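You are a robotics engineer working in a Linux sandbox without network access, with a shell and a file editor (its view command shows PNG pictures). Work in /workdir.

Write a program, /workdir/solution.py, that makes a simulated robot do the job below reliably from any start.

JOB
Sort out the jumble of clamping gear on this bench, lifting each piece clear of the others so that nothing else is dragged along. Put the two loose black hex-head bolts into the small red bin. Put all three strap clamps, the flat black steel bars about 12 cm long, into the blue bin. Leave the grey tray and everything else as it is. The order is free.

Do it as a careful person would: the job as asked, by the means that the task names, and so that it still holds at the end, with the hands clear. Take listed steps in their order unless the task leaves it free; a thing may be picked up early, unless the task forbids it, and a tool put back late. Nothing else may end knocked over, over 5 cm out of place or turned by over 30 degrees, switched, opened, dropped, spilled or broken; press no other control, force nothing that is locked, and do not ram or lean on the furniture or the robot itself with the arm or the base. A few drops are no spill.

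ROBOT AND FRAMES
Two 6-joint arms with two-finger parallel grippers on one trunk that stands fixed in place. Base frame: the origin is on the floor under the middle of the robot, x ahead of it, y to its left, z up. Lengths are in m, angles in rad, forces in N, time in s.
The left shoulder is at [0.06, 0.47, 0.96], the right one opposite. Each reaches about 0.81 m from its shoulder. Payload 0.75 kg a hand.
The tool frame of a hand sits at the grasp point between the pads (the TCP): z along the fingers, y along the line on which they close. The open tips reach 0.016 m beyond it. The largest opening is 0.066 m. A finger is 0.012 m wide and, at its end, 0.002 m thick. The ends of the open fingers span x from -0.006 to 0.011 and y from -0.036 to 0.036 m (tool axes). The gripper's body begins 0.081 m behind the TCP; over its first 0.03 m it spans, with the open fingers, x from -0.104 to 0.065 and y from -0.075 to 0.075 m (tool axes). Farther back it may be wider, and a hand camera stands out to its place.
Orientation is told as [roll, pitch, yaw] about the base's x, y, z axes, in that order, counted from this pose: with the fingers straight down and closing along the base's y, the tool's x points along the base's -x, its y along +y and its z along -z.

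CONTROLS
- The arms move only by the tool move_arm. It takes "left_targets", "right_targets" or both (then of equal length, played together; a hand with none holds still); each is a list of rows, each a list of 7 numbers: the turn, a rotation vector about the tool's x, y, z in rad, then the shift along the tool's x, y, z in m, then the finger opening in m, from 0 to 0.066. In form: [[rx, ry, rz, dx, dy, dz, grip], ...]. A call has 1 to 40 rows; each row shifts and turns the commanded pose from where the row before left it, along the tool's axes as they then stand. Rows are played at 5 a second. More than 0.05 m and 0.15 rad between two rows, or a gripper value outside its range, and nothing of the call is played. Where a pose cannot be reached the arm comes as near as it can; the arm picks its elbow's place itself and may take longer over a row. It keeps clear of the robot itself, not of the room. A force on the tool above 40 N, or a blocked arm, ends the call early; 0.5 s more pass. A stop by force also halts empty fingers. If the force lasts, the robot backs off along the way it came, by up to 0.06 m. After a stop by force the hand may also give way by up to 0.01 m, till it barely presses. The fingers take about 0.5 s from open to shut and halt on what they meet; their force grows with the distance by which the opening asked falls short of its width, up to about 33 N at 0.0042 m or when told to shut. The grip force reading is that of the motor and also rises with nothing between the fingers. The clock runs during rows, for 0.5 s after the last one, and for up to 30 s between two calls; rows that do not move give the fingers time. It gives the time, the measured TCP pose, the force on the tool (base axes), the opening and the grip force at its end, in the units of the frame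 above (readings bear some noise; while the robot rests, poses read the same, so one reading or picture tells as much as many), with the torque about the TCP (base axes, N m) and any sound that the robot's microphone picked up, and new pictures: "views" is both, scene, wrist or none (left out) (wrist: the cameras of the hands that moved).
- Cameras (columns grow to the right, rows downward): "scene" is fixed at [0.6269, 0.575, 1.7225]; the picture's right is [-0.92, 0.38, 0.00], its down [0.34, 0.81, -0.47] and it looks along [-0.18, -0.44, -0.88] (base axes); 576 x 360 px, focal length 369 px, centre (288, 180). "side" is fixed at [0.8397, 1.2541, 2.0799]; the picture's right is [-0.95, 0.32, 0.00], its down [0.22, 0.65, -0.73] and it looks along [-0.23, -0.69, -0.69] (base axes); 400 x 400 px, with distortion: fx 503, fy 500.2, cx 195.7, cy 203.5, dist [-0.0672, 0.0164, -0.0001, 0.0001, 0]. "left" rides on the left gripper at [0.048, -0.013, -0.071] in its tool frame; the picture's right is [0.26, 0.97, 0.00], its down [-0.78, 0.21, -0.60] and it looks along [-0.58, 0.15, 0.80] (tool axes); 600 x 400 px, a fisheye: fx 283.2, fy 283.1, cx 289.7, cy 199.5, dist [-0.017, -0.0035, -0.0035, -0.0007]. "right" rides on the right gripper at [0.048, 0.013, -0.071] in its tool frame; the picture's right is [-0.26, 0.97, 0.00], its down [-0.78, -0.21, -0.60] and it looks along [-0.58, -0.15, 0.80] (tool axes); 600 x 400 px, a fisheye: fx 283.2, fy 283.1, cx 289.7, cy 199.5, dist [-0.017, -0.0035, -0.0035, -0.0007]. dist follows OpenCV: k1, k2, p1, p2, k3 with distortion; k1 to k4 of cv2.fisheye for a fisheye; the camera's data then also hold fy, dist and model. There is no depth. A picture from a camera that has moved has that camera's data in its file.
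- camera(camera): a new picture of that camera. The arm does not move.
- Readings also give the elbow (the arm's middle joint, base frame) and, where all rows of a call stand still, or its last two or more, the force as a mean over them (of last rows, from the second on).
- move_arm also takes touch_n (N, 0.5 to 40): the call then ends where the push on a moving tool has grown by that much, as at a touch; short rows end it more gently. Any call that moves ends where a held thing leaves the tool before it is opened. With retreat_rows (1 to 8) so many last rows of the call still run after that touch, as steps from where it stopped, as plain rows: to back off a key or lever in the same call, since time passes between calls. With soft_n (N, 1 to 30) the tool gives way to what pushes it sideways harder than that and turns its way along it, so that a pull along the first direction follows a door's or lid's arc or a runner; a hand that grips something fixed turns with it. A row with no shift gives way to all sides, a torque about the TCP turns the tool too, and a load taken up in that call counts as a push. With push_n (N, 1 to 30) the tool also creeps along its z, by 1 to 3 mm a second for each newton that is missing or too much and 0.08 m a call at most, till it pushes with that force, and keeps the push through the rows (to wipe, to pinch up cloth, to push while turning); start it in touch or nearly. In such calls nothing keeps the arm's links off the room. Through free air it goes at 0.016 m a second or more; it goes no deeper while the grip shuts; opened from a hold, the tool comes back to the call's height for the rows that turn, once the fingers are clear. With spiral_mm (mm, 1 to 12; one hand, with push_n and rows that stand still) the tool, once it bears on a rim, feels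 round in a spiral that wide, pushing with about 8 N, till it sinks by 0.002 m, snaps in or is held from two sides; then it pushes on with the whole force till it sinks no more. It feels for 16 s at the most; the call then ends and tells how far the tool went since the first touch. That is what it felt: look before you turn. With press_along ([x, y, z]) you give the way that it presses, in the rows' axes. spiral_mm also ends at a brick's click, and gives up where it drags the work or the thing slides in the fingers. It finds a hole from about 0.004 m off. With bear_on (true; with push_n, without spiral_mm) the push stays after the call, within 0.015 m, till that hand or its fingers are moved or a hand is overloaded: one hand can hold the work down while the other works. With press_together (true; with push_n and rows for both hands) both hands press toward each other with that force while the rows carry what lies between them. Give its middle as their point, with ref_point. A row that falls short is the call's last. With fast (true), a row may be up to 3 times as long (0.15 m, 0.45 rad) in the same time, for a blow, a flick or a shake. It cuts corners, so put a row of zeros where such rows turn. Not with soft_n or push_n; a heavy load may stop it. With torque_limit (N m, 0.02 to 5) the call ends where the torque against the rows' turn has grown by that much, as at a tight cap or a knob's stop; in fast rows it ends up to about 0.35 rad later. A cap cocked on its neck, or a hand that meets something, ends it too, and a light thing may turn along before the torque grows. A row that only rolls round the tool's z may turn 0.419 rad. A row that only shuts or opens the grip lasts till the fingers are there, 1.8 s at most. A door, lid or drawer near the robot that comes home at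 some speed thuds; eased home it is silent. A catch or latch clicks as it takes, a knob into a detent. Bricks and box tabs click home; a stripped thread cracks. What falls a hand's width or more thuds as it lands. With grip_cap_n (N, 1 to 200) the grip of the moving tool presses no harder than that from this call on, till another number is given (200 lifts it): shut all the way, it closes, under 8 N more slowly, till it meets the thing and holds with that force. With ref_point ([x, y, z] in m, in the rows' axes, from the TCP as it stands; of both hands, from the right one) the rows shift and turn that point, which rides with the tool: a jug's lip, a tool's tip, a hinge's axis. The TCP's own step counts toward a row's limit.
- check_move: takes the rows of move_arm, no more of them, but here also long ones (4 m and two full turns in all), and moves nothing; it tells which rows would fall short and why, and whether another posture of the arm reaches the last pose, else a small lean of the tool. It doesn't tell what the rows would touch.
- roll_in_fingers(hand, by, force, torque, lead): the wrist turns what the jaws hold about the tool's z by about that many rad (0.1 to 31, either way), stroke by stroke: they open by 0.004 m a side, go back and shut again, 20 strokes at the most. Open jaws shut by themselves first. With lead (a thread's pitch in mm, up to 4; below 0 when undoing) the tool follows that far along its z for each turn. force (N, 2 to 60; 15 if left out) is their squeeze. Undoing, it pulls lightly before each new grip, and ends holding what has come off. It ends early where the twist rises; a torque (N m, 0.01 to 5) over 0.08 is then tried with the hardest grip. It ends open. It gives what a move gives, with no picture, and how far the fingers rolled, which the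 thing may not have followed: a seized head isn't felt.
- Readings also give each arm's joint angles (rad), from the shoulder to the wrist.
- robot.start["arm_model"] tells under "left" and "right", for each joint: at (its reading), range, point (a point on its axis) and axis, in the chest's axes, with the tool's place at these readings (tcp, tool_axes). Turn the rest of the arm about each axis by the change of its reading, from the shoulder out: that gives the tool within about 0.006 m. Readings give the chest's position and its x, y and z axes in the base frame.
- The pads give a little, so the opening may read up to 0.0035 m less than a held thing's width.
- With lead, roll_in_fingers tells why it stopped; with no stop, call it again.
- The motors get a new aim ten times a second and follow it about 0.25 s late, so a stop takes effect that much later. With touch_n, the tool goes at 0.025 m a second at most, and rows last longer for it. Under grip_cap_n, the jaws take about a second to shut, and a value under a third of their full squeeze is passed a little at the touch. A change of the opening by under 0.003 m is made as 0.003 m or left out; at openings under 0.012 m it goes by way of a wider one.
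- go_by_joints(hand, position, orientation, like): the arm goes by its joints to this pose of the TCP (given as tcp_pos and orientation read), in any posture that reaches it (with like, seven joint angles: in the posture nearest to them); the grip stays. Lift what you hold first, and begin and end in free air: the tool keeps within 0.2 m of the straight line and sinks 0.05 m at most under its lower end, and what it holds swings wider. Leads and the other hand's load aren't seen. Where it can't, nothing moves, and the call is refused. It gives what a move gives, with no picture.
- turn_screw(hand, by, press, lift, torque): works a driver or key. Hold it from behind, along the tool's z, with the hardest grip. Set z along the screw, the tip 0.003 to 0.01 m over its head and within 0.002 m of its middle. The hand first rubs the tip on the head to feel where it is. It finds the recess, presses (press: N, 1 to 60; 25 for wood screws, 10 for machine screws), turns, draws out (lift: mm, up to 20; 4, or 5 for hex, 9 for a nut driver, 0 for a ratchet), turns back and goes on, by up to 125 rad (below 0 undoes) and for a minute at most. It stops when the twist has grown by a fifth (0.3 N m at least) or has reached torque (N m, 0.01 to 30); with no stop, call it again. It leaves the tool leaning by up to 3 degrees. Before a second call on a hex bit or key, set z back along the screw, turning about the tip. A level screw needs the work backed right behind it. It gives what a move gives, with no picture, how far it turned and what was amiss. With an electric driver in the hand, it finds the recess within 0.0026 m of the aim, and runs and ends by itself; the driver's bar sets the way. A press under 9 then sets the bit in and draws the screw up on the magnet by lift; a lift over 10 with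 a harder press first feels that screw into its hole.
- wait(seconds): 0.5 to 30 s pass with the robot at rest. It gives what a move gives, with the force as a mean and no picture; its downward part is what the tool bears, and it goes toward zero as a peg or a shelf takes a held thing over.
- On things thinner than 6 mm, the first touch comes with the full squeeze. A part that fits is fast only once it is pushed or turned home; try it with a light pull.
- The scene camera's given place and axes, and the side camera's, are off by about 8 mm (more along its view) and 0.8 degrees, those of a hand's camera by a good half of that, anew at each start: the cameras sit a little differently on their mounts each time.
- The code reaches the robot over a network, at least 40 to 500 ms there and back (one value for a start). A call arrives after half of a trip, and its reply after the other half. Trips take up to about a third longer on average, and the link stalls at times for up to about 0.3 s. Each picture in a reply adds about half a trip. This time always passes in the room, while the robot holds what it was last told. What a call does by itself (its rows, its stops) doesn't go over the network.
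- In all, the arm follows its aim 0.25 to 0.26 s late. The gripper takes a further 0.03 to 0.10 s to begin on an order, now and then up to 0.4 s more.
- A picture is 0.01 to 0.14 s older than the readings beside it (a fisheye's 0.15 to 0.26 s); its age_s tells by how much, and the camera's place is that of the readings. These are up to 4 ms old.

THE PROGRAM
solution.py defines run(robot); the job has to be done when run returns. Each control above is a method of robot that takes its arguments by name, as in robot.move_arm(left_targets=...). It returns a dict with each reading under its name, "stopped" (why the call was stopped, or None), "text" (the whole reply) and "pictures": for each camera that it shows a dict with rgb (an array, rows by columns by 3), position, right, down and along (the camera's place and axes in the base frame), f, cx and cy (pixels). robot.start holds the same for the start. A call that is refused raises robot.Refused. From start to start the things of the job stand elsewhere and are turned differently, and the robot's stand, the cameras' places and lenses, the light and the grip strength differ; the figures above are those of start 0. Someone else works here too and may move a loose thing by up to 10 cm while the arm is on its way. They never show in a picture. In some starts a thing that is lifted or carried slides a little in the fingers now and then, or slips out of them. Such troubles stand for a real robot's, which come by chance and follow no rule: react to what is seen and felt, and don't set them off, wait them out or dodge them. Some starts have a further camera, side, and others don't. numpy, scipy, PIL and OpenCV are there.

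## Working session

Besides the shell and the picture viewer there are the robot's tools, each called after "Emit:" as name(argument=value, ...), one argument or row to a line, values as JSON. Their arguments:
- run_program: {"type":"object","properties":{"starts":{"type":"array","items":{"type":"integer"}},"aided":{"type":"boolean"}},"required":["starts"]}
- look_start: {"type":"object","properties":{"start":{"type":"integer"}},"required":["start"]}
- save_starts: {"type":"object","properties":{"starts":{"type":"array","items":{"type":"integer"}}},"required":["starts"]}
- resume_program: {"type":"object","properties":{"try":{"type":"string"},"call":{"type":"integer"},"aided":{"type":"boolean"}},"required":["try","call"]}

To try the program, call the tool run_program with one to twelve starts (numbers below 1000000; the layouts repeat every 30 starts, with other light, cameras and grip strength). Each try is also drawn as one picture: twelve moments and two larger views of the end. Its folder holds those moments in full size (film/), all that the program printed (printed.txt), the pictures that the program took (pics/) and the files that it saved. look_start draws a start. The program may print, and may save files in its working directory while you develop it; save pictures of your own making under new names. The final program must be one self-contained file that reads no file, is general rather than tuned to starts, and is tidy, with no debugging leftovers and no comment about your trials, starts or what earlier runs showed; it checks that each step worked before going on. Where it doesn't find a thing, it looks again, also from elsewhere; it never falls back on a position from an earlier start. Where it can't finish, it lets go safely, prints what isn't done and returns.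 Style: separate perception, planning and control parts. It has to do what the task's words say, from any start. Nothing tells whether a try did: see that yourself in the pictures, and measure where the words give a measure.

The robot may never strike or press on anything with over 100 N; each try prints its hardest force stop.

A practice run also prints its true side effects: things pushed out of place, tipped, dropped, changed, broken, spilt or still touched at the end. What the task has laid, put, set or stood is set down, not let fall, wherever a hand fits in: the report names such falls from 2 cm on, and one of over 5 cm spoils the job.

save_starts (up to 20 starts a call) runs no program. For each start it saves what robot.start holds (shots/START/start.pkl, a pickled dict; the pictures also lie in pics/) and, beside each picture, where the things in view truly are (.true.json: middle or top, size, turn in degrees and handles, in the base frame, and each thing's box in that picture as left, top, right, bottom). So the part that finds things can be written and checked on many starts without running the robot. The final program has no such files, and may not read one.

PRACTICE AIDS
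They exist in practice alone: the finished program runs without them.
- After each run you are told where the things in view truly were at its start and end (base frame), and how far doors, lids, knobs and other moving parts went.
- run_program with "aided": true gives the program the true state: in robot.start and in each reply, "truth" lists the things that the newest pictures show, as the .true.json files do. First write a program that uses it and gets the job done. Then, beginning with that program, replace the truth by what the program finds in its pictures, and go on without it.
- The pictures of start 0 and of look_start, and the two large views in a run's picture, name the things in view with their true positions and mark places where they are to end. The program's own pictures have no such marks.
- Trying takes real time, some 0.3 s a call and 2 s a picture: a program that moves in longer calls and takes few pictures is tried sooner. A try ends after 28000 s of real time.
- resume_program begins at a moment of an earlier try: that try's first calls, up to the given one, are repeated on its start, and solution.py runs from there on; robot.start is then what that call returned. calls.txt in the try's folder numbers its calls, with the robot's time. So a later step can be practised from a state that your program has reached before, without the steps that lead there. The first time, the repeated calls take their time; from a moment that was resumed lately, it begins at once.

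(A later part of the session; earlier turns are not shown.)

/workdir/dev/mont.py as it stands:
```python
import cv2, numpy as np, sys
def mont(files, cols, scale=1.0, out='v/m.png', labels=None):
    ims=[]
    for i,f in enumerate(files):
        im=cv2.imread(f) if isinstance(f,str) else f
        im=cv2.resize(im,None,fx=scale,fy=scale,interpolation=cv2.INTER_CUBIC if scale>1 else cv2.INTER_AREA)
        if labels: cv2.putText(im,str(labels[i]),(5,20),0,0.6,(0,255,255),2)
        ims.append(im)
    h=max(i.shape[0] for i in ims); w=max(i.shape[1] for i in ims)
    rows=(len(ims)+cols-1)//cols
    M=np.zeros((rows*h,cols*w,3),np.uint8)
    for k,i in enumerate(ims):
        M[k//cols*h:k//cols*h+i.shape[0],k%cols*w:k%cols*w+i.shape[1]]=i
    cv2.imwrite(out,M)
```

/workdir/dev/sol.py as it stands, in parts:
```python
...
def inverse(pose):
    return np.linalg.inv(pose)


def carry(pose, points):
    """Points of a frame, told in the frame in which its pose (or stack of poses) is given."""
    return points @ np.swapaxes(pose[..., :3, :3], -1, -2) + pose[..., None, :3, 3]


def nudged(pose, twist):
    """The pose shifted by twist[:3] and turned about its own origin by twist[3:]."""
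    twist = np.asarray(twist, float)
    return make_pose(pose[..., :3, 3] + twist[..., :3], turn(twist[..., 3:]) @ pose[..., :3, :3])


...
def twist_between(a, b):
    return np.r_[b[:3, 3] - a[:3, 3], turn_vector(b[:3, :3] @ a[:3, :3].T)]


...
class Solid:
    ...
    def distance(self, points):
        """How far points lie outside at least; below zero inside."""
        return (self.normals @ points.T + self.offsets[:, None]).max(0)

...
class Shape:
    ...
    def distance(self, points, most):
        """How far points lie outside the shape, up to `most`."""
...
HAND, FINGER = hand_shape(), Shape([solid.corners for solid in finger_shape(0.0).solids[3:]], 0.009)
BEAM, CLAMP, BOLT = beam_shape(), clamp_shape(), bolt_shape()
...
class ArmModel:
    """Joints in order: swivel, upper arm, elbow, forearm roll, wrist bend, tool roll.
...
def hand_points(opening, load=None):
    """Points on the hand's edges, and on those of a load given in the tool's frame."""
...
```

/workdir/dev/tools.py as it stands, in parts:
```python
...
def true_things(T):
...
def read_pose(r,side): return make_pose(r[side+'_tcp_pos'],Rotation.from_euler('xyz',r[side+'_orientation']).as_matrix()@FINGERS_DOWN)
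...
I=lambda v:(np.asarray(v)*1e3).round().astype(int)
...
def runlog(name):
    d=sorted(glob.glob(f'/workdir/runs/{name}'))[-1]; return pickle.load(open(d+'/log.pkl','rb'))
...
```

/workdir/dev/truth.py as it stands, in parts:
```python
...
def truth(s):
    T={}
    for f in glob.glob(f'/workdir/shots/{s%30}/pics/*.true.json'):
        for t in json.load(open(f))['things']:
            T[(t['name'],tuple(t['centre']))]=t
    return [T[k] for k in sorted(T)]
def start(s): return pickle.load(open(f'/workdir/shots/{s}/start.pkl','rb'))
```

View /workdir/v/a.png

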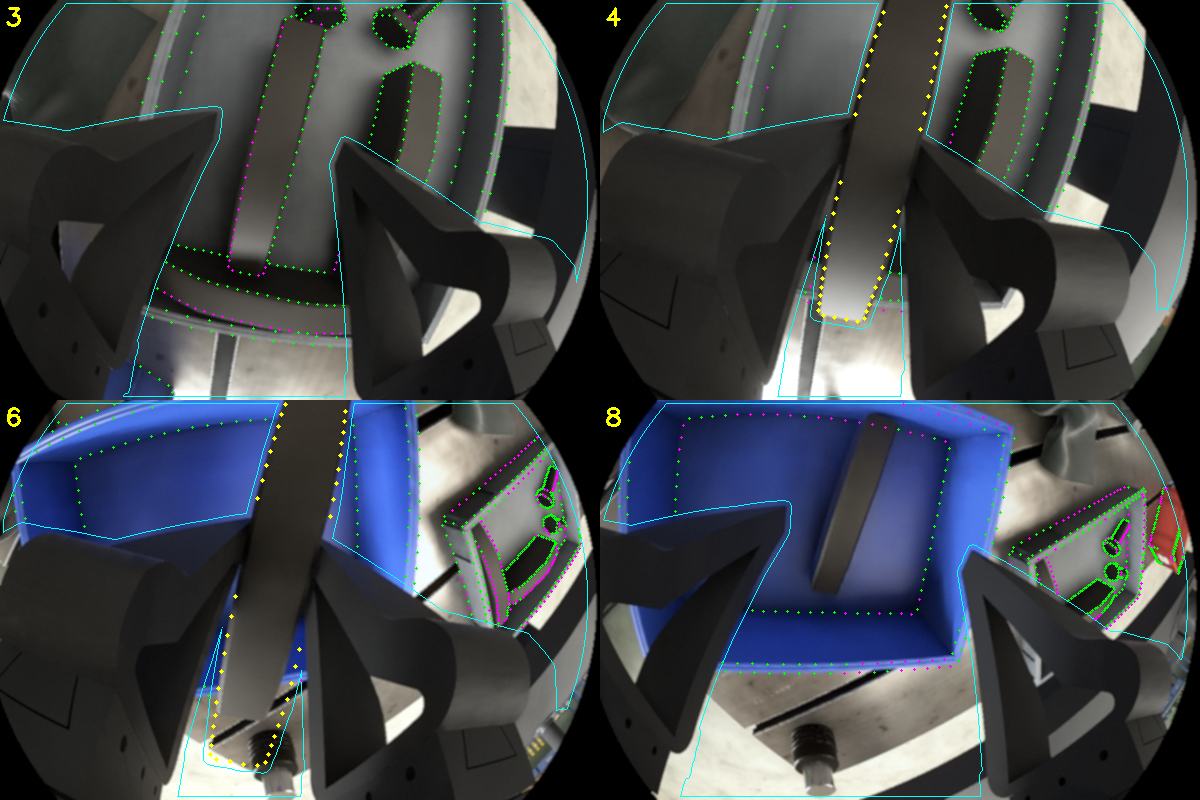

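```bash
cd /workdir && cut -c1-150 runs/012_start3/out.txt | awk '/TAKE b/{n++} n>=2' | head -52
```

```text
TAKE b4 [433 -70 790] -70 cost 1.0 [39 10  0] lean [ 0.25 -0.  ]
    r c116 t291 q [ 906 1082  604] e [  6  -6   5 -13   3  21] mm [-1  0  3] F 25 w 0.0657
  look 30 c117 [432 -69 876] [-2  6 -1  8 26  1] tray:0.75 b4:0.67  1.5s
    r c118 t293 q [ 902 1114  682] e [  4   1  -7 -12  -1  15] mm [1 2 2] F 8 w 0.0388
  look 31 c119 [435 -68 834] [-1  6 -1  6 26 -1] tray:0.79 b4:0.68  1.5s
    r c120 t296 q [ 898 1160  713] e [ 1  4 -8 -5  4  7] mm [1 0 0] F 5 w 0.0388
LOSE b4
  STOP 122 stopped in row 6 (right hand): the held thing left the tool; the commanded pose is now the measured one [ 0.9   1.12  0.67 -0.24  1.48 -0.9
SETBACK stopped in row 6 (right hand): the held thing left the tool; the commanded pose is now the measured one
GET_CLEAR 
    r c124 t303 q [ 898 1120  540] e [ 0 -3  6  2 -3 -4] mm [-1  0  0] F 13 w 0.011
FACE [404 -15 776]
    r c126 t313 q [ 932  587 1330] e [ 4 -3  3 -8 -8  8] mm [0 1 1] F 22 w 0.0657
  look 32 c127 [365 -62 920] [-1  7  0  2 22 -6] tray:0.86  1.4s
FACE [404 -15 776]
    r c128 t316 q [ 594  371 1645] e [ -4  -3   2   8   4 -10] mm [ 0 -1  1] F 18 w 0.0657
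  look 33 c129 [ 393 -153  941] [-1  8  0 15 17 -1] tapp:0.74 tray:0.80  1.3s
      cand 2 0.77 [434 -68 790] -71; 0.61 [433 -69 790] -79; 0.55 [432 -71 790] -65; 0.55 [437 -77 790] -71
PLACE b4 [434 -68 790] -71
TAKE b4 [434 -68 790] -71 cost 1.6 [36 10 17] lean [0.29 0.2 ]
    r c130 t329 q [ 731  727 1263] e [ 1 -5  6  6 -3 -4] mm [-1  1  1] F 18 w 0.0657
  look 34 c131 [436 -77 879] [-1  9  1 -4 19 -2] tray:0.76 b4:0.76  1.7s
    r c132 t332 q [ 723  793 1312] e [ 0  2 -5 -1  1  2] mm [1 1 1] F 6 w 0.0357
  look 35 c133 [439 -78 836] [ 0  9  1 -2 20 -3] tray:0.81 b4:0.80  1.4s
    r c134 t334 q [ 723  854 1343] e [ -2  -5   7  10  -4 -11] mm [ 0 -1  1] F 8 w 0.0357
LOSE b4
    r c136 t337 q [ 724  844 1342] e [  1   5   1 -10   5   5] mm [-1 -2 -3] F 11 w 0.0148
    r c137 t338 q [ 707  883 1252] e [-1  0 -4  4  6 -6] mm [0 0 1] F 20 w 0.0148
    r c138 t339 q [ 708  890 1259] e [-1 -2  1  2 -3 -2] mm [0 0 1] F 5 w 0.0148
    r c139 t340 q [ 708  897 1262] e [ 0 -2  2  1 -6  1] mm [1 0 1] F 8 w 0.0148
    r c140 t341 q [ 709  898 1260] e [ 0 -9  0 -1 -3  5] mm [2 1 5] F 20 w 0.0148
    r c141 t342 q [ 709  900 1257] e [ 0  2 -3  4 -4 -2] mm [1 1 0] F 8 w 0.0148
PLACE b4 [457 -59 790] -73
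    r c143 t346 q [ 711  826 1244] e [ 2 -3  7 -3 -6  4] mm [-1  0  0] F 9 w 0.0258
TAKE b4 [457 -59 790] -73 cost 2.8 [ 27  10 -17] lean [ 0.02 -0.39]
SETBACK the hand's way is not free
GET_CLEAR 
  STOP 144 stopped in row 6 (right hand): the force on the tool passed its limit at 40 N (the readings are from after the stop); the commanded pose is
SETBACK stopped in row 6 (right hand): the force on the tool passed its limit at 40 N (the readings are from after the stop); the commanded pose is no
GET_CLEAR 
  STOP 145 stopped in row 5 (right hand): the force on the tool passed its limit at 40 N (the readings are from after the stop); the commanded pose is
SETBACK stopped in row 5 (right hand): the force on the tool passed its limit at 40 N (the readings are from after the stop); the commanded pose is no
GET_CLEAR 
  STOP 146 stopped in row 5 (right hand): the force on the tool passed its limit at 40 N (the readings are from after the stop); the commanded pose is
SETBACK stopped in row 5 (right hand): the force on the tool passed its limit at 40 N (the readings are from after the stop); the commanded pose is no
GET_CLEAR 
  STOP 147 stopped in row 5 (right hand): the force on the tool passed its limit at 40 N (the readings are from after the stop); the commanded pose is
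SETBACK stopped in row 5 (right hand): the force on the tool passed its limit at 40 N (the readings are from after the stop); the commanded pose is no
GET_CLEAR 
  STOP 148 stopped in row 5 (right hand): the force on the tool passed its limit at 40 N (the readings are from after the stop); the commanded pose is
SETBACK stopped in row 5 (right hand): the force on the tool passed its limit at 40 N (the readings are from after the stop); the commanded pose is no
GET_CLEAR 
```

```bash
cd /workdir && grep -v 'cand' runs/012_start8/out.txt | cut -c1-125 | sed -n '12,118p' | grep -v '^LOSE\|^DELIV'
```

```text
PLACE b3 [ 482 -121  790] -119
PLACE s0 [523  55 797] 0
TAKE s2 [541 -20 796] 89 cost 3.1 [44 21  0] lean [ 0.51 -0.24]
    l c6 t64 q [-693 1113  639] e [  3  -4   3 -14  -4   9] mm [1 0 2] F 18 w 0.0661
  look 2 c7 [544   6 877] [  2   5   1  17 -43 -49] tray:0.83 s0:0.84 s1:0.90 s2:0.71 b3:0.91 b4:0.86  1.8s
    l c8 t66 q [-697 1155  650] e [-1  2  4  2 -1 -5] mm [-1  0 -3] F 14 w 0.0441
  look 3 c9 [538   3 849] [  2   5   0  13 -45 -50] tray:0.84 s0:0.82 s1:0.93 s2:0.71 b3:0.88 b4:0.79  1.4s
    l c10 t69 q [-697 1215  669] e [  0  -2   3 -14  -6  16] mm [ 0 -2  1] F 7 w 0.0441
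    l c12 t74 q [-698 1228  458] e [  0  12 -18  -4   3   8] mm [ 1 -2 -1] F 11 w 0.0198
  look 4 c13 [539  -1 858] [  2   5   0  10 -43 -51] tray:0.80 s1:0.91 b3:0.90 load [-2 -3 20] 1.5s
      carry 7.8 to [675 239 803] -179
    l c14 t83 q [-552 1232  434] e [  3   4 -24 -15  -6   5] mm [ 4 -1  9] F 21 w 0.0198
  look 5 c15 [714  76 942] [  2   5   0  10 -43 -51]  load [ 1  3 20] 1.8s
      carry 8.7 to [771 252 839] 110 z[ 1. -0. -0.]
    l c16 t87 q [-458 1257  380] e [  4   9  14  -1 -13 -13] mm [  0   1 -11] F 14 w 0.0198
  look 6 c17 [755 254 927] [  1   7   0  36 -23 -68]  load [   3    3 -173] 1.7s
      carry 4.1 to [770 259 841] 163 z[ 0.99 -0.06 -0.12]
    l c18 t89 q [-437 1278  278] e [  1  21 -11 -18   0   7] mm [  0  -2 -13] F 21 w 0.0198
  look 7 c19 [755 256 934] [  0   7   0  38 -22 -67]  load [-1  0 30] 1.7s
      carry 4.9 to [770 259 841] 163 z[ 0.99 -0.06 -0.12]
    l c20 t92 q [-443 1286  333] e [  0   8 -32 -26   9  21] mm [ 1 -3  5] F 13 w 0.0198
    l c21 t94 q [-445 1285  498] e [ -3   0 -25 -22   5  15] mm [ 2 -4  9] F 2 w 0.0198
    l c22 t95 q [-446 1288  486] e [  0   3 -12 -29   3  23] mm [ 0 -2  0] F 24 w 0.0198
PLACE s2 [769 264 788] 152 z[ 0. -1.  0.]
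    l c24 t99 q [-441 1319  157] e [  2  41 -92 -34  36  38] mm [ 2 -2  2] F 19 w 0.0308
  look 8 c26 [753 255 940] [ -1   5   1  45 -20 -67]   1.9s
TAKE s1 [478 -20 797] 89 cost 0.6 [44 21  0] lean [ 0.42 -0.12]
    l c28 t114 q [-790 1053  728] e [-1  2  4  5 -5 -6] mm [ 0  0 -3] F 23 w 0.0657
  look 9 c29 [479 -14 874] [  1   4   2   4 -47 -56] tray:0.85 s0:0.71 s1:0.64 b3:0.88 b4:0.89  1.4s
    l c30 t116 q [-791 1110  692] e [-1  2 -1  1  0  4] mm [ 0  0 -1] F 30 w 0.0437
  look 10 c31 [476 -13 848] [  0   4   1   0 -51 -57] tray:0.88 s0:0.64 s1:0.58  1.4s
    l c32 t119 q [-788 1167  699] e [  1  -3 -10   6   6  -3] mm [2 0 5] F 8 w 0.0437
    l c34 t123 q [-785 1178  497] e [  4   9 -16   7  11   1] mm [ 3  2 -1] F 23 w 0.0198
  look 11 c35 [481 -12 863] [  0   4   1  -1 -51 -58] tray:0.81 load [0 0 0] 1.6s
      carry 3.3 to [677 237 797] 170
    l c36 t131 q [-549 1190  394] e [  2  12 -36   0  11   2] mm [ 3 -1  6] F 8 w 0.0198
  look 12 c37 [686  83 949] [ -2   5   2  11 -60 -46]  load [0 0 0] 1.9s
      carry 4.4 to [703 203 842] -33 z[0.95 0.17 0.24]
    l c38 t136 q [-552 1196  324] e [  0   6 -49 -25  15  20] mm [ 2 -5 12] F 17 w 0.0198
  look 13 c39 [690 196 946] [ -3   4   3  33 -26 -74] blue:0.75 load [  9  10 140] 1.5s
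      carry 4.1 to [730 232 842] -32 z[0.92 0.22 0.32]
    l c40 t138 q [-506 1193  365] e [  2  -3   0 -20  -2   7] mm [ 0 -1  0] F 7 w 0.0198
  look 14 c41 [711 226 944] [ -3   5   3  37 -24 -74] blue:0.88 load [  3  -1 -44] 1.9s
      carry 3.2 to [736 228 839] 121 z[ 1. -0. -0.]
    l c42 t141 q [-554 1187  445] e [ -1  -5 -22 -19   4  10] mm [ 1 -3 10] F 2 w 0.0198
  look 15 c43 [714 221 954] [ -4   5   2  39 -17 -75]  load [-3  0 43] 1.4s
      carry 4.0 to [730 231 842] -32 z[0.93 0.2  0.3 ]
    l c44 t143 q [-508 1202  332] e [  0  14 -52 -24  16  29] mm [ 2 -4  7] F 33 w 0.0198
  look 16 c45 [715 223 953] [ -4   5   3  39 -20 -73]  load [  3   0 -69] 1.5s
      carry 3.5 to [736 228 839] 120 z[ 1. -0. -0.]
    l c46 t146 q [-551 1188  436] e [ -1 -14  -1 -16   2   5] mm [-1 -2  8] F 10 w 0.0198
  look 17 c47 [713 222 953] [ -4   5   2  40 -17 -74]  load [0 0 8] 1.7s
      carry 2.7 to [736 228 839] 121 z[ 1. -0. -0.]
    l c48 t149 q [-552 1179  622] e [ -2  -9   2 -15  -6   5] mm [-1 -3  3] F 12 w 0.0198
    l c49 t151 q [-550 1234  772] e [ 0  0  3  4 -8  2] mm [ 0 -1 -1] F 12 w 0.0198
    l c50 t153 q [-551 1240  760] e [ -1  -3  -8 -12  -3  18] mm [ 1 -2  4] F 24 w 0.0198
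    l c51 t154 q [-551 1240  771] e [ -1 -11   6  18  -3 -15] mm [ 1 -2  7] F 9 w 0.0198
    l c52 t155 q [-552 1240  771] e [0 0 0 1 1 0] mm [0 0 0] F 7 w 0.0198
PLACE s1 [735 238 788] 165 z[ 0. -1.  0.]
    l c54 t159 q [-548 1203  453] e [  3  15 -20  -9   7  17] mm [ 1  1 -4] F 16 w 0.0308
  look 18 c56 [717 224 943] [ -3   4   2  43  -7 -74] tapp:0.66 blue:0.78  1.5s
TAKE s0 [523  55 797] 0 cost 3.6 [32 10 17] lean [ 0.52 -0.  ]
    l c57 t169 q [-872 1010  817] e [ -2 -14  11  14  -3  -1] mm [0 1 6] F 12 w 0.0657
  look 19 c58 [518  52 878] [  0   2   2  27 -10 -76] tray:0.90 s0:0.90 b4:0.85  1.6s
    l c59 t172 q [-872 1053  848] e [ 0 -2 13  6 -6 -5] mm [-1  2 -2] F 5 w 0.0315
  look 20 c60 [515  55 845] [ -1   2   2  26 -10 -77] tray:0.90 s0:0.91 b4:0.86  1.4s
    l c61 t174 q [-874 1098  843] e [-1  0 -5  5  2 -5] mm [ 1 -1  2] F 10 w 0.0315
    l c63 t177 q [-873 1099  804] e [  0   2 -11  -3   7  -1] mm [ 1 -1  2] F 23 w 0.0198
    l c64 t178 q [-893 1150  737] e [-1  8  6  1 -1 -3] mm [-2  2 -7] F 30 w 0.0198
    l c65 t179 q [-893 1155  727] e [-1  5 -5  3 -5  0] mm [ 1 -1 -1] F 24 w 0.0198
    l c66 t180 q [-892 1159  726] e [ 1  3 -9  2  0  0] mm [ 2 -1  1] F 7 w 0.0198
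    l c67 t182 q [-892 1157  732] e [ 1 -4 -5  5 -1  2] mm [ 2 -1  5] F 11 w 0.0198
    l c68 t183 q [-892 1158  730] e [ 0  1 -3 -1  1  1] mm [0 0 0] F 33 w 0.0198
PLACE s0 [528  34 796] 0
    l c70 t186 q [-892 1102  703] e [ 0 -2  4  6 -3 -2] mm [1 1 1] F 10 w 0.0308
TAKE s0 [528  34 796] 0 cost 0.9 [41 21  0] lean [0.42 0.12]
    l c71 t189 q [-835 1068  678] e [ 2  0 -4 -2  2  1] mm [1 1 1] F 18 w 0.0657
  look 21 c72 [523  35 878] [  0   3   2  21 -18 -73] tray:0.86 s0:0.75 b4:0.86  1.6s
    l c73 t191 q [-839 1097  710] e [ 0 -2  0  9  0 -7] mm [1 1 2] F 10 w 0.0407
  look 22 c74 [521  34 851] [  0   3   2  19 -20 -74] tray:0.90 s0:0.71 b4:0.86  1.4s
    l c75 t194 q [-839 1158  730] e [ 0  0 -2 -5 -2  9] mm [ 0 -1  0] F 9 w 0.0407
    l c77 t198 q [-841 1171  550] e [-3  6  7 -1 -3 -2] mm [-3  0 -6] F 20 w 0.0198
  look 23 c78 [517  34 849] [  0   3   1  16 -18 -75] tray:0.90 b4:0.85 load [  6  -3 -32] 1.8s
      carry 1.9 to [668 213 797] -9
    l c79 t202 q [-574 1185  433] e [  7  14 -27 -17   4  11] mm [4 1 1] F 13 w 0.0198
  look 24 c80 [691 107 932] [  2   4   4  33 -26 -66] blue:0.72 load [  10    1 -280] 3.5s
      carry 3.2 to [711 256 809] -8 z[-0.18  0.09  0.98]
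    l c81 t206 q [-382 1197  369] e [  4  13 -23 -11  15   5] mm [ 1  1 -1] F 26 w 0.0198
  look 25 c82 [689 253 895] [ -1  -3   2  32 -45 -73] blue:0.65 load [  1   1 -78] 1.8s
      carry 3.5 to [711 256 809] 1 z[-0.18  0.1   0.98]
    l c83 t209 q [-418 1196  363] e [  1  -2 -19 -23   7  17] mm [ 1 -3  6] F 7 w 0.0198
  look 26 c84 [689 252 903] [ -2  -4   1  32 -42 -77] blue:0.71 load [-1  1 23] 1.6s
      carry 3.2 to [713 268 809] 1 z[-0.19  0.1   0.98]
    l c85 t212 q [-388 1195  389] e [  5  -1  15  -6 -14  -1] mm [ 0  2 -5] F 19 w 0.0198
  look 27 c86 [691 269 894] [ -2  -4   1  33 -41 -80] blue:0.80 load [ 0  0 -7] 1.6s
      carry 3.3 to [713 268 809] 1 z[-0.18  0.12  0.98]
    l c87 t214 q [-403 1191  483] e [ -2  -4 -20 -10  12   2] mm [ 1 -3  9] F 5 w 0.0198
    l c88 t217 q [-402 1182  684] e [  0  -9 -21   4  -3   2] mm [ 7 -3 14] F 26 w 0.0198
```

```bash
cd /workdir && grep -v 'cand' runs/012_start8/out.txt | sed 's/(the readings are from after the stop); the commanded pose is now the measured one//; s/the force on the tool passed its limit at//' | cut -c1-135 | sed -n '119,$p' | grep -v '^GET_CLEAR\|^DELIV\|^SETBACK stop\|^SETBACK out' > /tmp/o8; sed -n '1,22p' /tmp/o8; echo ...; grep -B2 STOP /tmp/o8 | grep -v '^--\|look' | head -42
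```

```text
    l c89 t218 q [-400 1182  684] e [ 2  0 -1 -8 -5  7] mm [1 0 0] F 5 w 0.0198
PLACE s0 [717 267 796] 0
    l c91 t222 q [-400 1209  372] e [  1  14 -10  -7   5   6] mm [ 0  0 -7] F 14 w 0.0308
LOSE s0
PLACE s0 [757 227 788] 78 z[ 0. -1. -0.]
  look 28 c93 [691 269 893] [ -1  -3   1  34 -34 -90] blue:0.76 s0:0.76  2.3s
FACE [706 231 776]
    l c94 t234 q [-163  859  999] e [ 2 -4  4 -4  8 -2] mm [-2  0  1] F 27 w 0.0657
  look 29 c95 [639 314 901] [  5   2   2  33 -52 -88] blue:0.77 s0:0.62  1.9s
FACE [706 231 776]
    l c96 t238 q [-544  889  935] e [ -2  -5  11   2 -11  -3] mm [-1 -1  0] F 11 w 0.0657
  look 30 c97 [598 211 898] [   1   -1    1   25  -27 -101] blue:0.86 s0:0.51  2.8s
FACE [706 231 776]
    l c98 t246 q [-379  565 1347] e [ 2 -3  2 -6 -2  1] mm [0 0 1] F 22 w 0.0657
  look 31 c99 [566 276 944] [  4   1   3  31 -39 -97] blue:0.89  1.7s
    l c100 t251 q [-155  418 1498] e [-5 -2 -2 -3  5  0] mm [-1 -3  1] F 18 w 0.0657
FACE [705 231 776]
    r c101 t259 q [806 990 687] e [  3  16 -22  -1  22   6] mm [-1  2 -4] F 24 w 0.0661
  look 32 c102 [534  27 945] [  4   0   0  70  40 -69] tapp:0.65 blue:0.66  1.6s
    r c103 t270 q [ 146  409 1513] e [ -4 -11  13   7  -7  -9] mm [-2 -1  1] F 7 w 0.0661
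FACE [769 264 776]
    l c104 t276 q [ -35 1016  578] e [  2  -3  18  -2 -15   2] mm [ 0  1 -4] F 11 w 0.0657
...
SETBACK the hand's way is not free
FACE [705 232 776]
  STOP 168 out of reach [ 0.74  1.39  0.   -0.36  1.57 -1.23] dq [  56 -394  656  412 -863 1072]
SETBACK the hand's way is not free
FACE [734 237 776]
  STOP 169 stopped in row 32 (right hand):  40 N  [ 0.84  1.25  0.14 -0.01  0.94  0.33] dq [  94 -293  464  356 -715 1548]
TAKE b4 [ 565 -103  790] -71 cost 3.0 [ 27  10 -17] lean [ 0.22 -0.39]
  STOP 170 stopped in row 7 (right hand):  40 N  [ 0.84  1.24  0.13 -0.01  1.04  0.33] dq [  -82  -182   535  -458   234 -1350]
  STOP 171 out of reach [ 0.84  1.15  0.14 -0.01  1.13  0.33] dq [-689 -815 1370    9  178 -183]
  STOP 172 out of reach [ 0.84  1.11  0.15 -0.01  1.25  0.33] dq [-688 -732 1358    7   90 -181]
  STOP 174 stopped in row 13 (right hand):  40 N  [ 0.84  1.11  0.14 -0.01  1.95  0.32] dq [-689 -694 1355   10  -29 -178]
FACE [705 232 776]
  STOP 175 out of reach [ 0.84  1.05  0.15 -0.01  1.84  0.32] dq [   18  -144   580     4 -1211     3]
  STOP 176 out of reach [ 0.84  1.04  0.15 -0.01  1.92  0.32] dq [-693 -632 1348    7 -617 -175]
  STOP 177 out of reach [ 0.84  1.    0.15 -0.    2.01  0.32] dq [-693 -616 1347    7 -696 -167]
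  STOP 178 out of reach [ 0.84  0.99  0.15 -0.01  2.04  0.32] dq [-694 -577 1351    5 -790 -167]
FACE [734 237 776]
  STOP 179 out of reach [0.81 1.08 0.13 0.02 1.64 0.12] dq [  -66    99   330    52 -1188  -468]
TAKE b4 [ 565 -103  790] -71 cost 3.0 [ 27  10 -17] lean [ 0.22 -0.39]
  STOP 180 stopped in row 7 (right hand):  40 N  [0.81 1.12 0.14 0.02 1.77 0.12] dq [  -56   -13   547  -483  -462 -1135]
  STOP 181 stopped in row 35 (right hand):  40 N  [0.81 1.12 0.14 0.02 2.06 0.13] dq [-663 -696 1361  -19 -547   27]
      carry 4.6 to [ 482 -426  791] -163
  STOP 232 stopped in row 18 (right hand):  40 N  [ 0.79  1.12  0.48 -0.62  1.36 -0.89] dq [   0 -732 1120    3   17  -12]
```

```bash
cd /workdir
grep -B9 'STOP 168' /tmp/o8; grep -B8 -A6 'STOP 232' /tmp/o8; grep -n 'TAKE b' /tmp/o8 | head; grep -B12 'no way into the red' /tmp/o8 | grep carry
```

```text
    r c163 t441 q [ 739 1277  485] e [  0   7 -30   3  13  -4] mm [3 2 5] F 11 w 0.0148
    r c164 t442 q [ 739 1278  465] e [  0   1 -20   2  10  -4] mm [2 2 5] F 20 w 0.0148
PLACE b4 [ 565 -103  790] -71
    r c166 t446 q [ 739 1278  327] e [  0  39 -81   4  39  -8] mm [3 3 1] F 8 w 0.0258
SETBACK the hand's way is not free
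    r c167 t447 q [ 740 1353   78] e [   1   70 -146    0   67  -19] mm [3 3 2] F 14 w 0.0657
SETBACK the hand's way is not free
SETBACK the hand's way is not free
FACE [705 232 776]
  STOP 168 out of reach [ 0.74  1.39  0.   -0.36  1.57 -1.23] dq [  56 -394  656  412 -863 1072]
LOSE b4
PLACE b4 [ 573 -102  790] -75
  look 68 c227 [ 567 -102  835] [  3   7  -4  67  25 -71] tray:0.89 b4:0.84  2.0s
    r c228 t699 q [ 791 1330  456] e [  1  -7   0 -10  -2   5] mm [2 1 5] F 11 w 0.0266
LOSE b4
    r c230 t704 q [ 790 1281  408] e [ -1  17 -16  -3   6  -1] mm [ 1 -1 -5] F 10 w 0.0148
  look 69 c231 [ 575 -101  844] [  3   7  -4  67  26 -71] tray:0.88 load [  0   0 -17] 1.5s
      carry 4.6 to [ 482 -426  791] -163
  STOP 232 stopped in row 18 (right hand):  40 N  [ 0.79  1.12  0.48 -0.62  1.36 -0.89] dq [   0 -732 1120    3   17  -12]
  look 70 c233 [ 574 -104  923] [  3   8  -3  65  17 -70] tray:0.84 load [   2   -1 -165] 1.8s
      carry 5.3 to [ 483 -429  796] 176 z[-0.25 -0.04  0.97]
    r c234 t715 q [ 614  771 1142] e [  0   8   1  -1 -10   7] mm [ 1  1 -4] F 16 w 0.0148
  look 71 c235 [ 493 -267  898] [  3   8  -4  64   9 -77] b3:0.71 load [ -1  -1 164] 1.7s
      carry 1.4 to [ 482 -426  791] -163
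    r c236 t719 q [ 153  742 1231] e [ -4   1   5   9 -15  -7] mm [ 1  0 -2] F 19 w 0.0148
33:TAKE b3 [ 481 -121  790] -120 cost 0.6 [39 10  0] lean [ 0.3 -0. ]
88:TAKE b4 [ 539 -115  790] -70 cost 1.6 [ 36  10 -17] lean [ 0.24 -0.2 ]
113:TAKE b4 [ 565 -103  790] -71 cost 3.0 [ 27  10 -17] lean [ 0.22 -0.39]
125:TAKE b4 [ 565 -103  790] -71 cost 3.0 [ 27  10 -17] lean [ 0.22 -0.39]
153:TAKE b4 [ 566 -104  790] -72 cost 2.9 [ 27  10 -17] lean [ 0.12 -0.39]
183:TAKE b4 [ 567 -104  790] -73 cost 5.5 [27 14  0] lean [ 0.32 -0.39]
      carry 1.4 to [ 483 -426  796] -163 z[-0.25  0.05  0.97]
      carry 1.2 to [ 484 -429  796] 176 z[-0.25 -0.04  0.97]
      carry 1.1 to [ 482 -427  791] -163
      carry 1.4 to [ 484 -428  796] -173 z[-0.26  0.    0.97]
```

View /workdir/start0/pics/000_side.png

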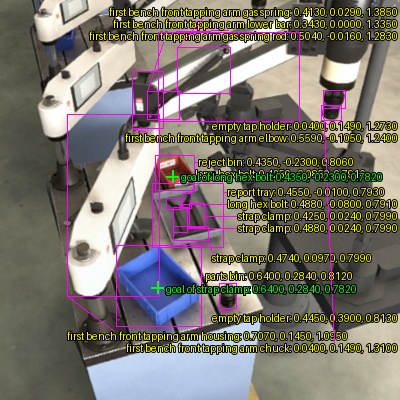

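```bash
cd /workdir/dev && OMP_NUM_THREADS=1 python3 - <<'P'
from tools import *
L,C=runlog('012_start3'); st=C[0][2]; arm=ArmModel(st,'right'); beam=[t for t in true_things(truth(3)) if t.shape is BEAM][0]
print(C[143][2]['text'][:900]); print([k for k in C[143][2]])
mine=[p for n,p in L[-1]['things'] if 'tapp' in n][0]; print(I(twist_between(beam.pose,mine)))
for c in (133,143,144,145,147,150,154):
    r=C[c][2]; T=read_pose(r,'right'); w=T[:3,3]-arm.hand*T[:3,2]; e=np.array(r['right_elbow'])
    pts=np.linspace(w,e,11); d=BEAM.distance(carry(inverse(beam.pose),pts),.3)
    Tt=nudged(T,twist_between(L[-1]['reading'],L[-1]['pose']))
    print(c,I(T[:3,3]),I(carry(inverse(beam.pose),pts[[0,5]])).tolist(),I(d)[:6],I(BEAM.distance(carry(inverse(beam.pose)@Tt,HAND.points),.3).min()),r['right_contact_force'])
P
cat t3.py
```

```text
t: 346.4
left_tcp_pos: [0.4604, 0.4112, 0.9423]
left_orientation: [-0.014, -0.016, 0.0]
left_contact_force: [-0.8, -0.5, 0.3]
left_moment: [0.0, -0.02, -0.03]
left_gripper_width: 0.0657
left_grasp_force: 0.0
left_joint angles: [0.141, 0.202, 0.0, 1.707, 0.012, 1.216, 0.136]
left_elbow: [0.177, 0.453, 1.242]
right_tcp_pos: [0.4547, -0.0801, 0.8387]
right_orientation: [0.246, 0.303, -1.204]
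right_contact_force: [-0.4, -1.0, -9.2]
right_moment: [0.27, -0.27, -0.09]
right_gripper_width: 0.0258
right_grasp_force: 0.1
right_joint angles: [0.71, 0.63, 0.0, 1.44, 0.284, 0.752, 1.773]
right_elbow: [0.231, -0.3228, 1.1671]
right joints allow a turn about the tool's z of: [1.222, -4.712]
chest position: [0.0, -0.0, 0.96]
chest axes: [[1.0, 0.0, 0.0], [0.0, 1.0, 0.0], [0.0, 0.0, 1.0]]
['stopped', 'text', 't', 'left_tcp_pos', 'left_orientation', 'left_contact_force', 'left_moment', 'left_gripper_width', 'left_grasp_force', 'left_joint angles', 'left_elbow', 'right_tcp_pos', 'right_orientation', 'right_contact_force', 'right_moment', 'right_gripper_width', 'right_grasp_force', 'right_joint angles', 'right_elbow', "right joints allow a turn about the tool's z of", 'chest position', 'chest axes', 'truth', 'pictures']
[-4  2  0  0  0  1]
from tools import *
import time
np.set_printoptions(linewidth=200,suppress=True,precision=2)
def gaps(arm,path,pts,obs):
    P=carry(arm.tool_pose(path),pts); return {t.name[:5]:round(float(t.shape.bulk.distance(carry(inverse(t.pose),P),.05).min()*1e3)) for t in obs if t.shape in (BEAM,BLUE_BIN,RED_BIN) and t.shape.bulk.distance(carry(inverse(t.pose),P),.05).min()<.035}
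for s in map(int,sys.argv[1:]):
    T=true_things(truth(s)); d=start(s)
    for side,shape,bs in (('left',CLAMP,BLUE_BIN),('right',BOLT,RED_BIN))[:1+(len(sys.argv)<3)]:
        arm=ArmModel(d,side); now=arm.joints(read_pose(d,side)); target=[t for t in T if t.shape is bs][0]
        P=sorted([t for t in T if t.shape is shape],key=lambda t:-np.linalg.norm(t.pose[:3,3]-arm.shoulder))
        for k,p in enumerate(P):
            t0=time.time(); obs=[t for t in T if t is not p and t.shape is not BENCH]; n=len(P)-1-k
            g=plan_grasp(arm,now,p,target,obs,n)
            if g is None: print(s,side,k,'NONE'); continue
            t1=time.time()-t0
            pose=p.pose@g.pose; q=arm.joints(pose); lifted=plumb_path(arm,pose,[.05],least_upper_for(shape,q))[0]
            c,route,way=plan_carry(arm,lifted,g.load,g.width,target,obs,n)
            end=arm.tool_pose(way[-1])@g.load.pose; loc=inverse(target.pose)@end
            print(s,side[0],k,'g%.1f c%.1f'%(g.cost,c),'st %.0f pit %.2f rol %.2f op %.3f'%(1e3*carry(g.pose,GRIP_POINT[None])[0,0],np.arcsin(pose[2,0]),np.arcsin(pose[2,1]),g.opening),'q',q[1:3],'min3 %.2f'%route[:,2].min(),'->',way[-1][1:3],'tilt',end[2,:2],'at',loc[:2,3],round(np.degrees(np.arctan2(loc[1,0],loc[0,0]))),gaps(arm,np.vstack([route,dense(way)]),hand_points(g.width,g.load),obs),'%.1fs'%t1)
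            p.pose=make_pose([*end[:2,3],p.pose[2,3]],about(2,np.arctan2(end[1,0],end[0,0]))); now=way[0]Traceback (most recent call last):
  File "<stdin>", line 6, in <module>
  File "/workdir/dev/tools.py", line 28, in read_pose
    def read_pose(r,side): return make_pose(r[side+'_tcp_pos'],Rotation.from_euler('xyz',r[side+'_orientation']).as_matrix()@FINGERS_DOWN)
                                            ~^^^^^^^^^^^^^^^^^
KeyError: 'right_tcp_pos'
```

```bash
cd /workdir && ls runs/012_start3/film | head -20; python3 - <<'P'
import cv2,numpy as np,glob
ims=[]
for s in (5,9,12,21):
    f=glob.glob(f'/workdir/shots/{s}/pics/*scene.png')[0]; ims.append(cv2.resize(cv2.imread(f),None,fx=1.2,fy=1.2,interpolation=cv2.INTER_CUBIC))
cv2.imwrite('/workdir/v/a.png',np.vstack([np.hstack(ims[:2]),np.hstack(ims[2:])]))
P
```

```text
00_0s.png
01_31s.png
02_83s.png
03_95s.png
04_119s.png
05_142s.png
06_164s.png
07_204s.png
08_235s.png
09_263s.png
10_329s.png
11_365s.png
```

View /workdir/v/a.png

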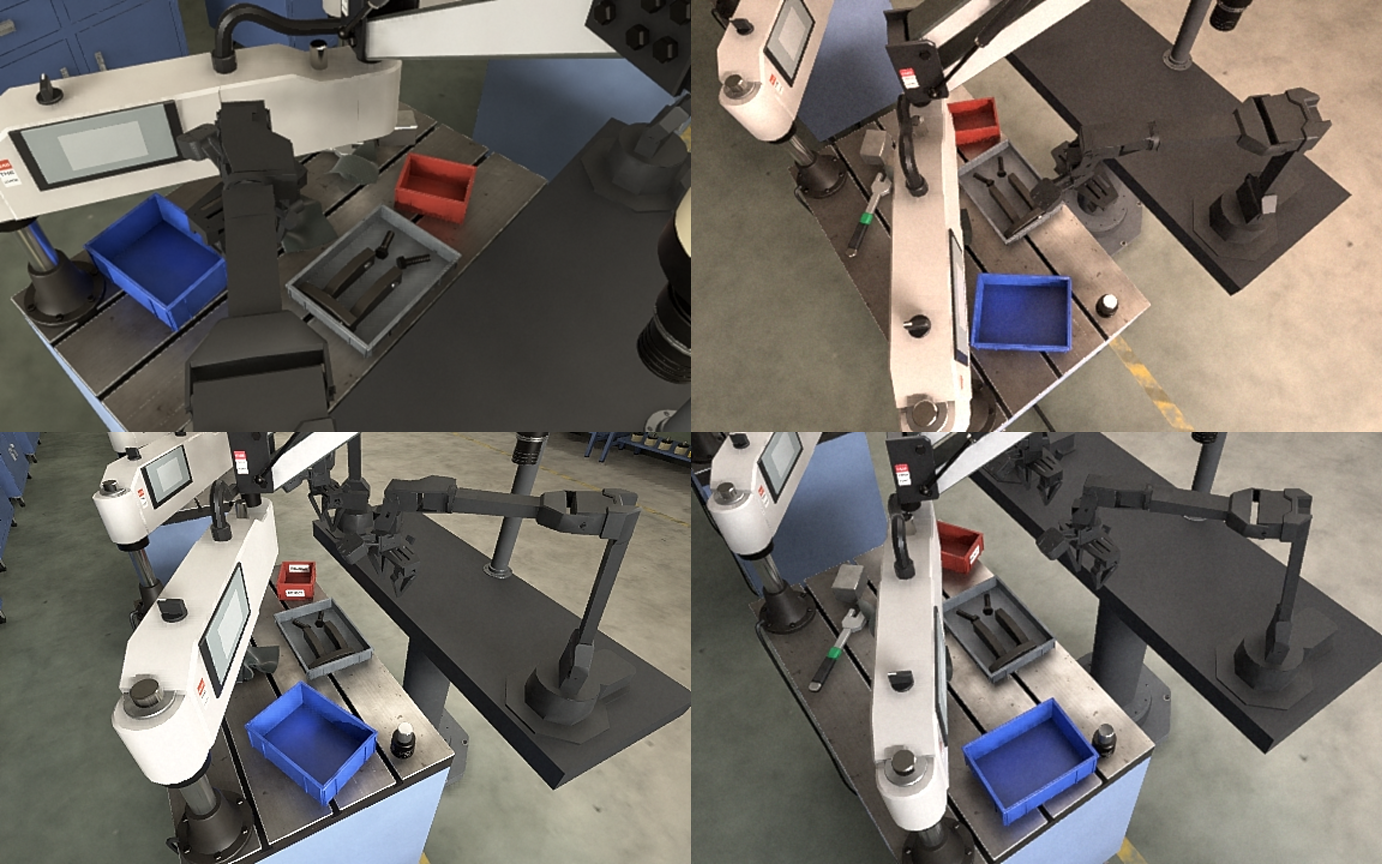

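```bash
cd /workdir/dev && OMP_NUM_THREADS=1 python3 - <<'P'
from tools import *
L,C=runlog('012_start3'); st=C[0][2]; arm=ArmModel(st,'right'); beam=[t for t in true_things(truth(3)) if t.shape is BEAM][0]
for c in (130,132,143,144,145,147,150,151,153):
    r=C[c][2]; T=read_pose(r,'right'); w=T[:3,3]-arm.hand*T[:3,2]; e=np.array(r['right_elbow'])
    pts=np.linspace(w,e,11); d=BEAM.distance(carry(inverse(beam.pose),pts),.3)
    Tt=nudged(T,twist_between(L[-1]['reading'],L[-1]['pose']))
    print(c,I(T[:3,3]),I(carry(inverse(beam.pose),pts[[0,5]])).tolist(),I(d)[:6],I(BEAM.distance(carry(inverse(beam.pose)@Tt,HAND.points),.3).min()),r['right_contact_force'])
out=[]
for s in range(70):
    d=start(s); beam=[t for t in true_things(truth(s)) if t.shape is BEAM][0]
    g=[int(1e3*BEAM.bulk.distance(carry(inverse(beam.pose)@read_pose(d,c),hand_points(.066)),.3).min()) for c in ('left','right')]
    if min(g)<50: out.append((s,g,I(read_pose(d,('left','right')[np.argmin(g)])[:3,3]).tolist()))
print(out)
print(sorted({tuple((np.array(start(s)[c+'_tcp_pos'])*20).round()*5) for s in range(70) for c in ('left','right')}).__repr__().replace('np.float64','').replace('(','').replace('.0)',''))
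P
```

```text
130 [437 -85 879] [[47, -64, 290], [177, -107, 351]] [ 71  97 124 151 177 204] 12 [-13.0, -11.7, 2.3]
132 [439 -86 836] [[49, -61, 246], [172, -103, 322]] [ 71  96 122 147 172 198] 28 [2.5, 2.4, 5.2]
143 [455 -80 839] [[40, -51, 248], [163, -95, 319]] [ 58  84 109 135 161 187] 19 [-0.4, -1.0, -9.2]
144 [446 -89 854] [[29, -46, 270], [158, -93, 330]] [ 46  73 100 127 154 181] 7 [0.7, 0.3, 1.1]
145 [440 -96 853] [[26, -44, 271], [156, -91, 329]] [ 42  69  96 124 151 178] 0 [10.7, 8.8, 1.6]
147 [ 424 -114  857] [[18, -40, 278], [150, -89, 331]] [ 34  61  89 117 144 172] -10 [4.6, 3.3, 1.6]
150 [ 409 -137  867] [[13, -31, 283], [146, -81, 331]] [ 25  53  81 109 137 164] -23 [0.3, -1.7, -0.7]
151 [ 405 -141  869] [[13, -30, 284], [146, -81, 332]] [ 24  52  80 108 136 164] -25 [7.9, 6.0, 1.9]
153 [ 396 -152  878] [[11, -25, 288], [145, -78, 333]] [ 20  48  77 105 133 161] -30 [7.7, 4.9, 3.2]
[(1, [141, 9], [350, -46, 1033]), (2, [149, 42], [318, -156, 1034]), (3, [121, 20], [338, -104, 1034]), (7, [137, 22], [337, -108, 1034]), (12, [147, 34], [324, -143, 1054]), (13, [137, 38], [320, -148, 1034]), (14, [93, 15], [344, -84, 1033]), (24, [154, 25], [333, -120, 1034]), (31, [181, 19], [340, -93, 1033]), (33, [170, 25], [333, -120, 1034]), (35, [38, 297], [373, 269, 1068]), (37, [169, 18], [341, -96, 1034]), (42, [144, 18], [340, -92, 1032]), (43, [126, 37], [321, -149, 1034]), (45, [113, 16], [343, -84, 1033]), (52, [165, 23], [338, -101, 1034]), (61, [176, 18], [340, -92, 1033])]
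[20, -45, 90), 25, -10, 105), 25, -10, 110), 25, 10, 105), 25, 10, 110), 25, 15, 110), 30, -45, 105), 30, -15, 105), 30, -10, 105), 30, -10, 110), 30, -5, 105), 30, -5, 110), 30, 10, 105), 30, 10, 110), 30, 15, 105), 30, 15, 110), 30, 20, 105), 30, 20, 110), 30, 20, 115), 30, 25, 105), 35, -25, 105), 35, -20, 105), 35, -15, 105), 35, -10, 105), 35, -5, 105), 35, 10, 105), 35, 15, 105), 35, 20, 105), 35, 25, 105), 35, 25, 110), 35, 30, 110), 40, 25, 105), 40, 30, 105)]
```

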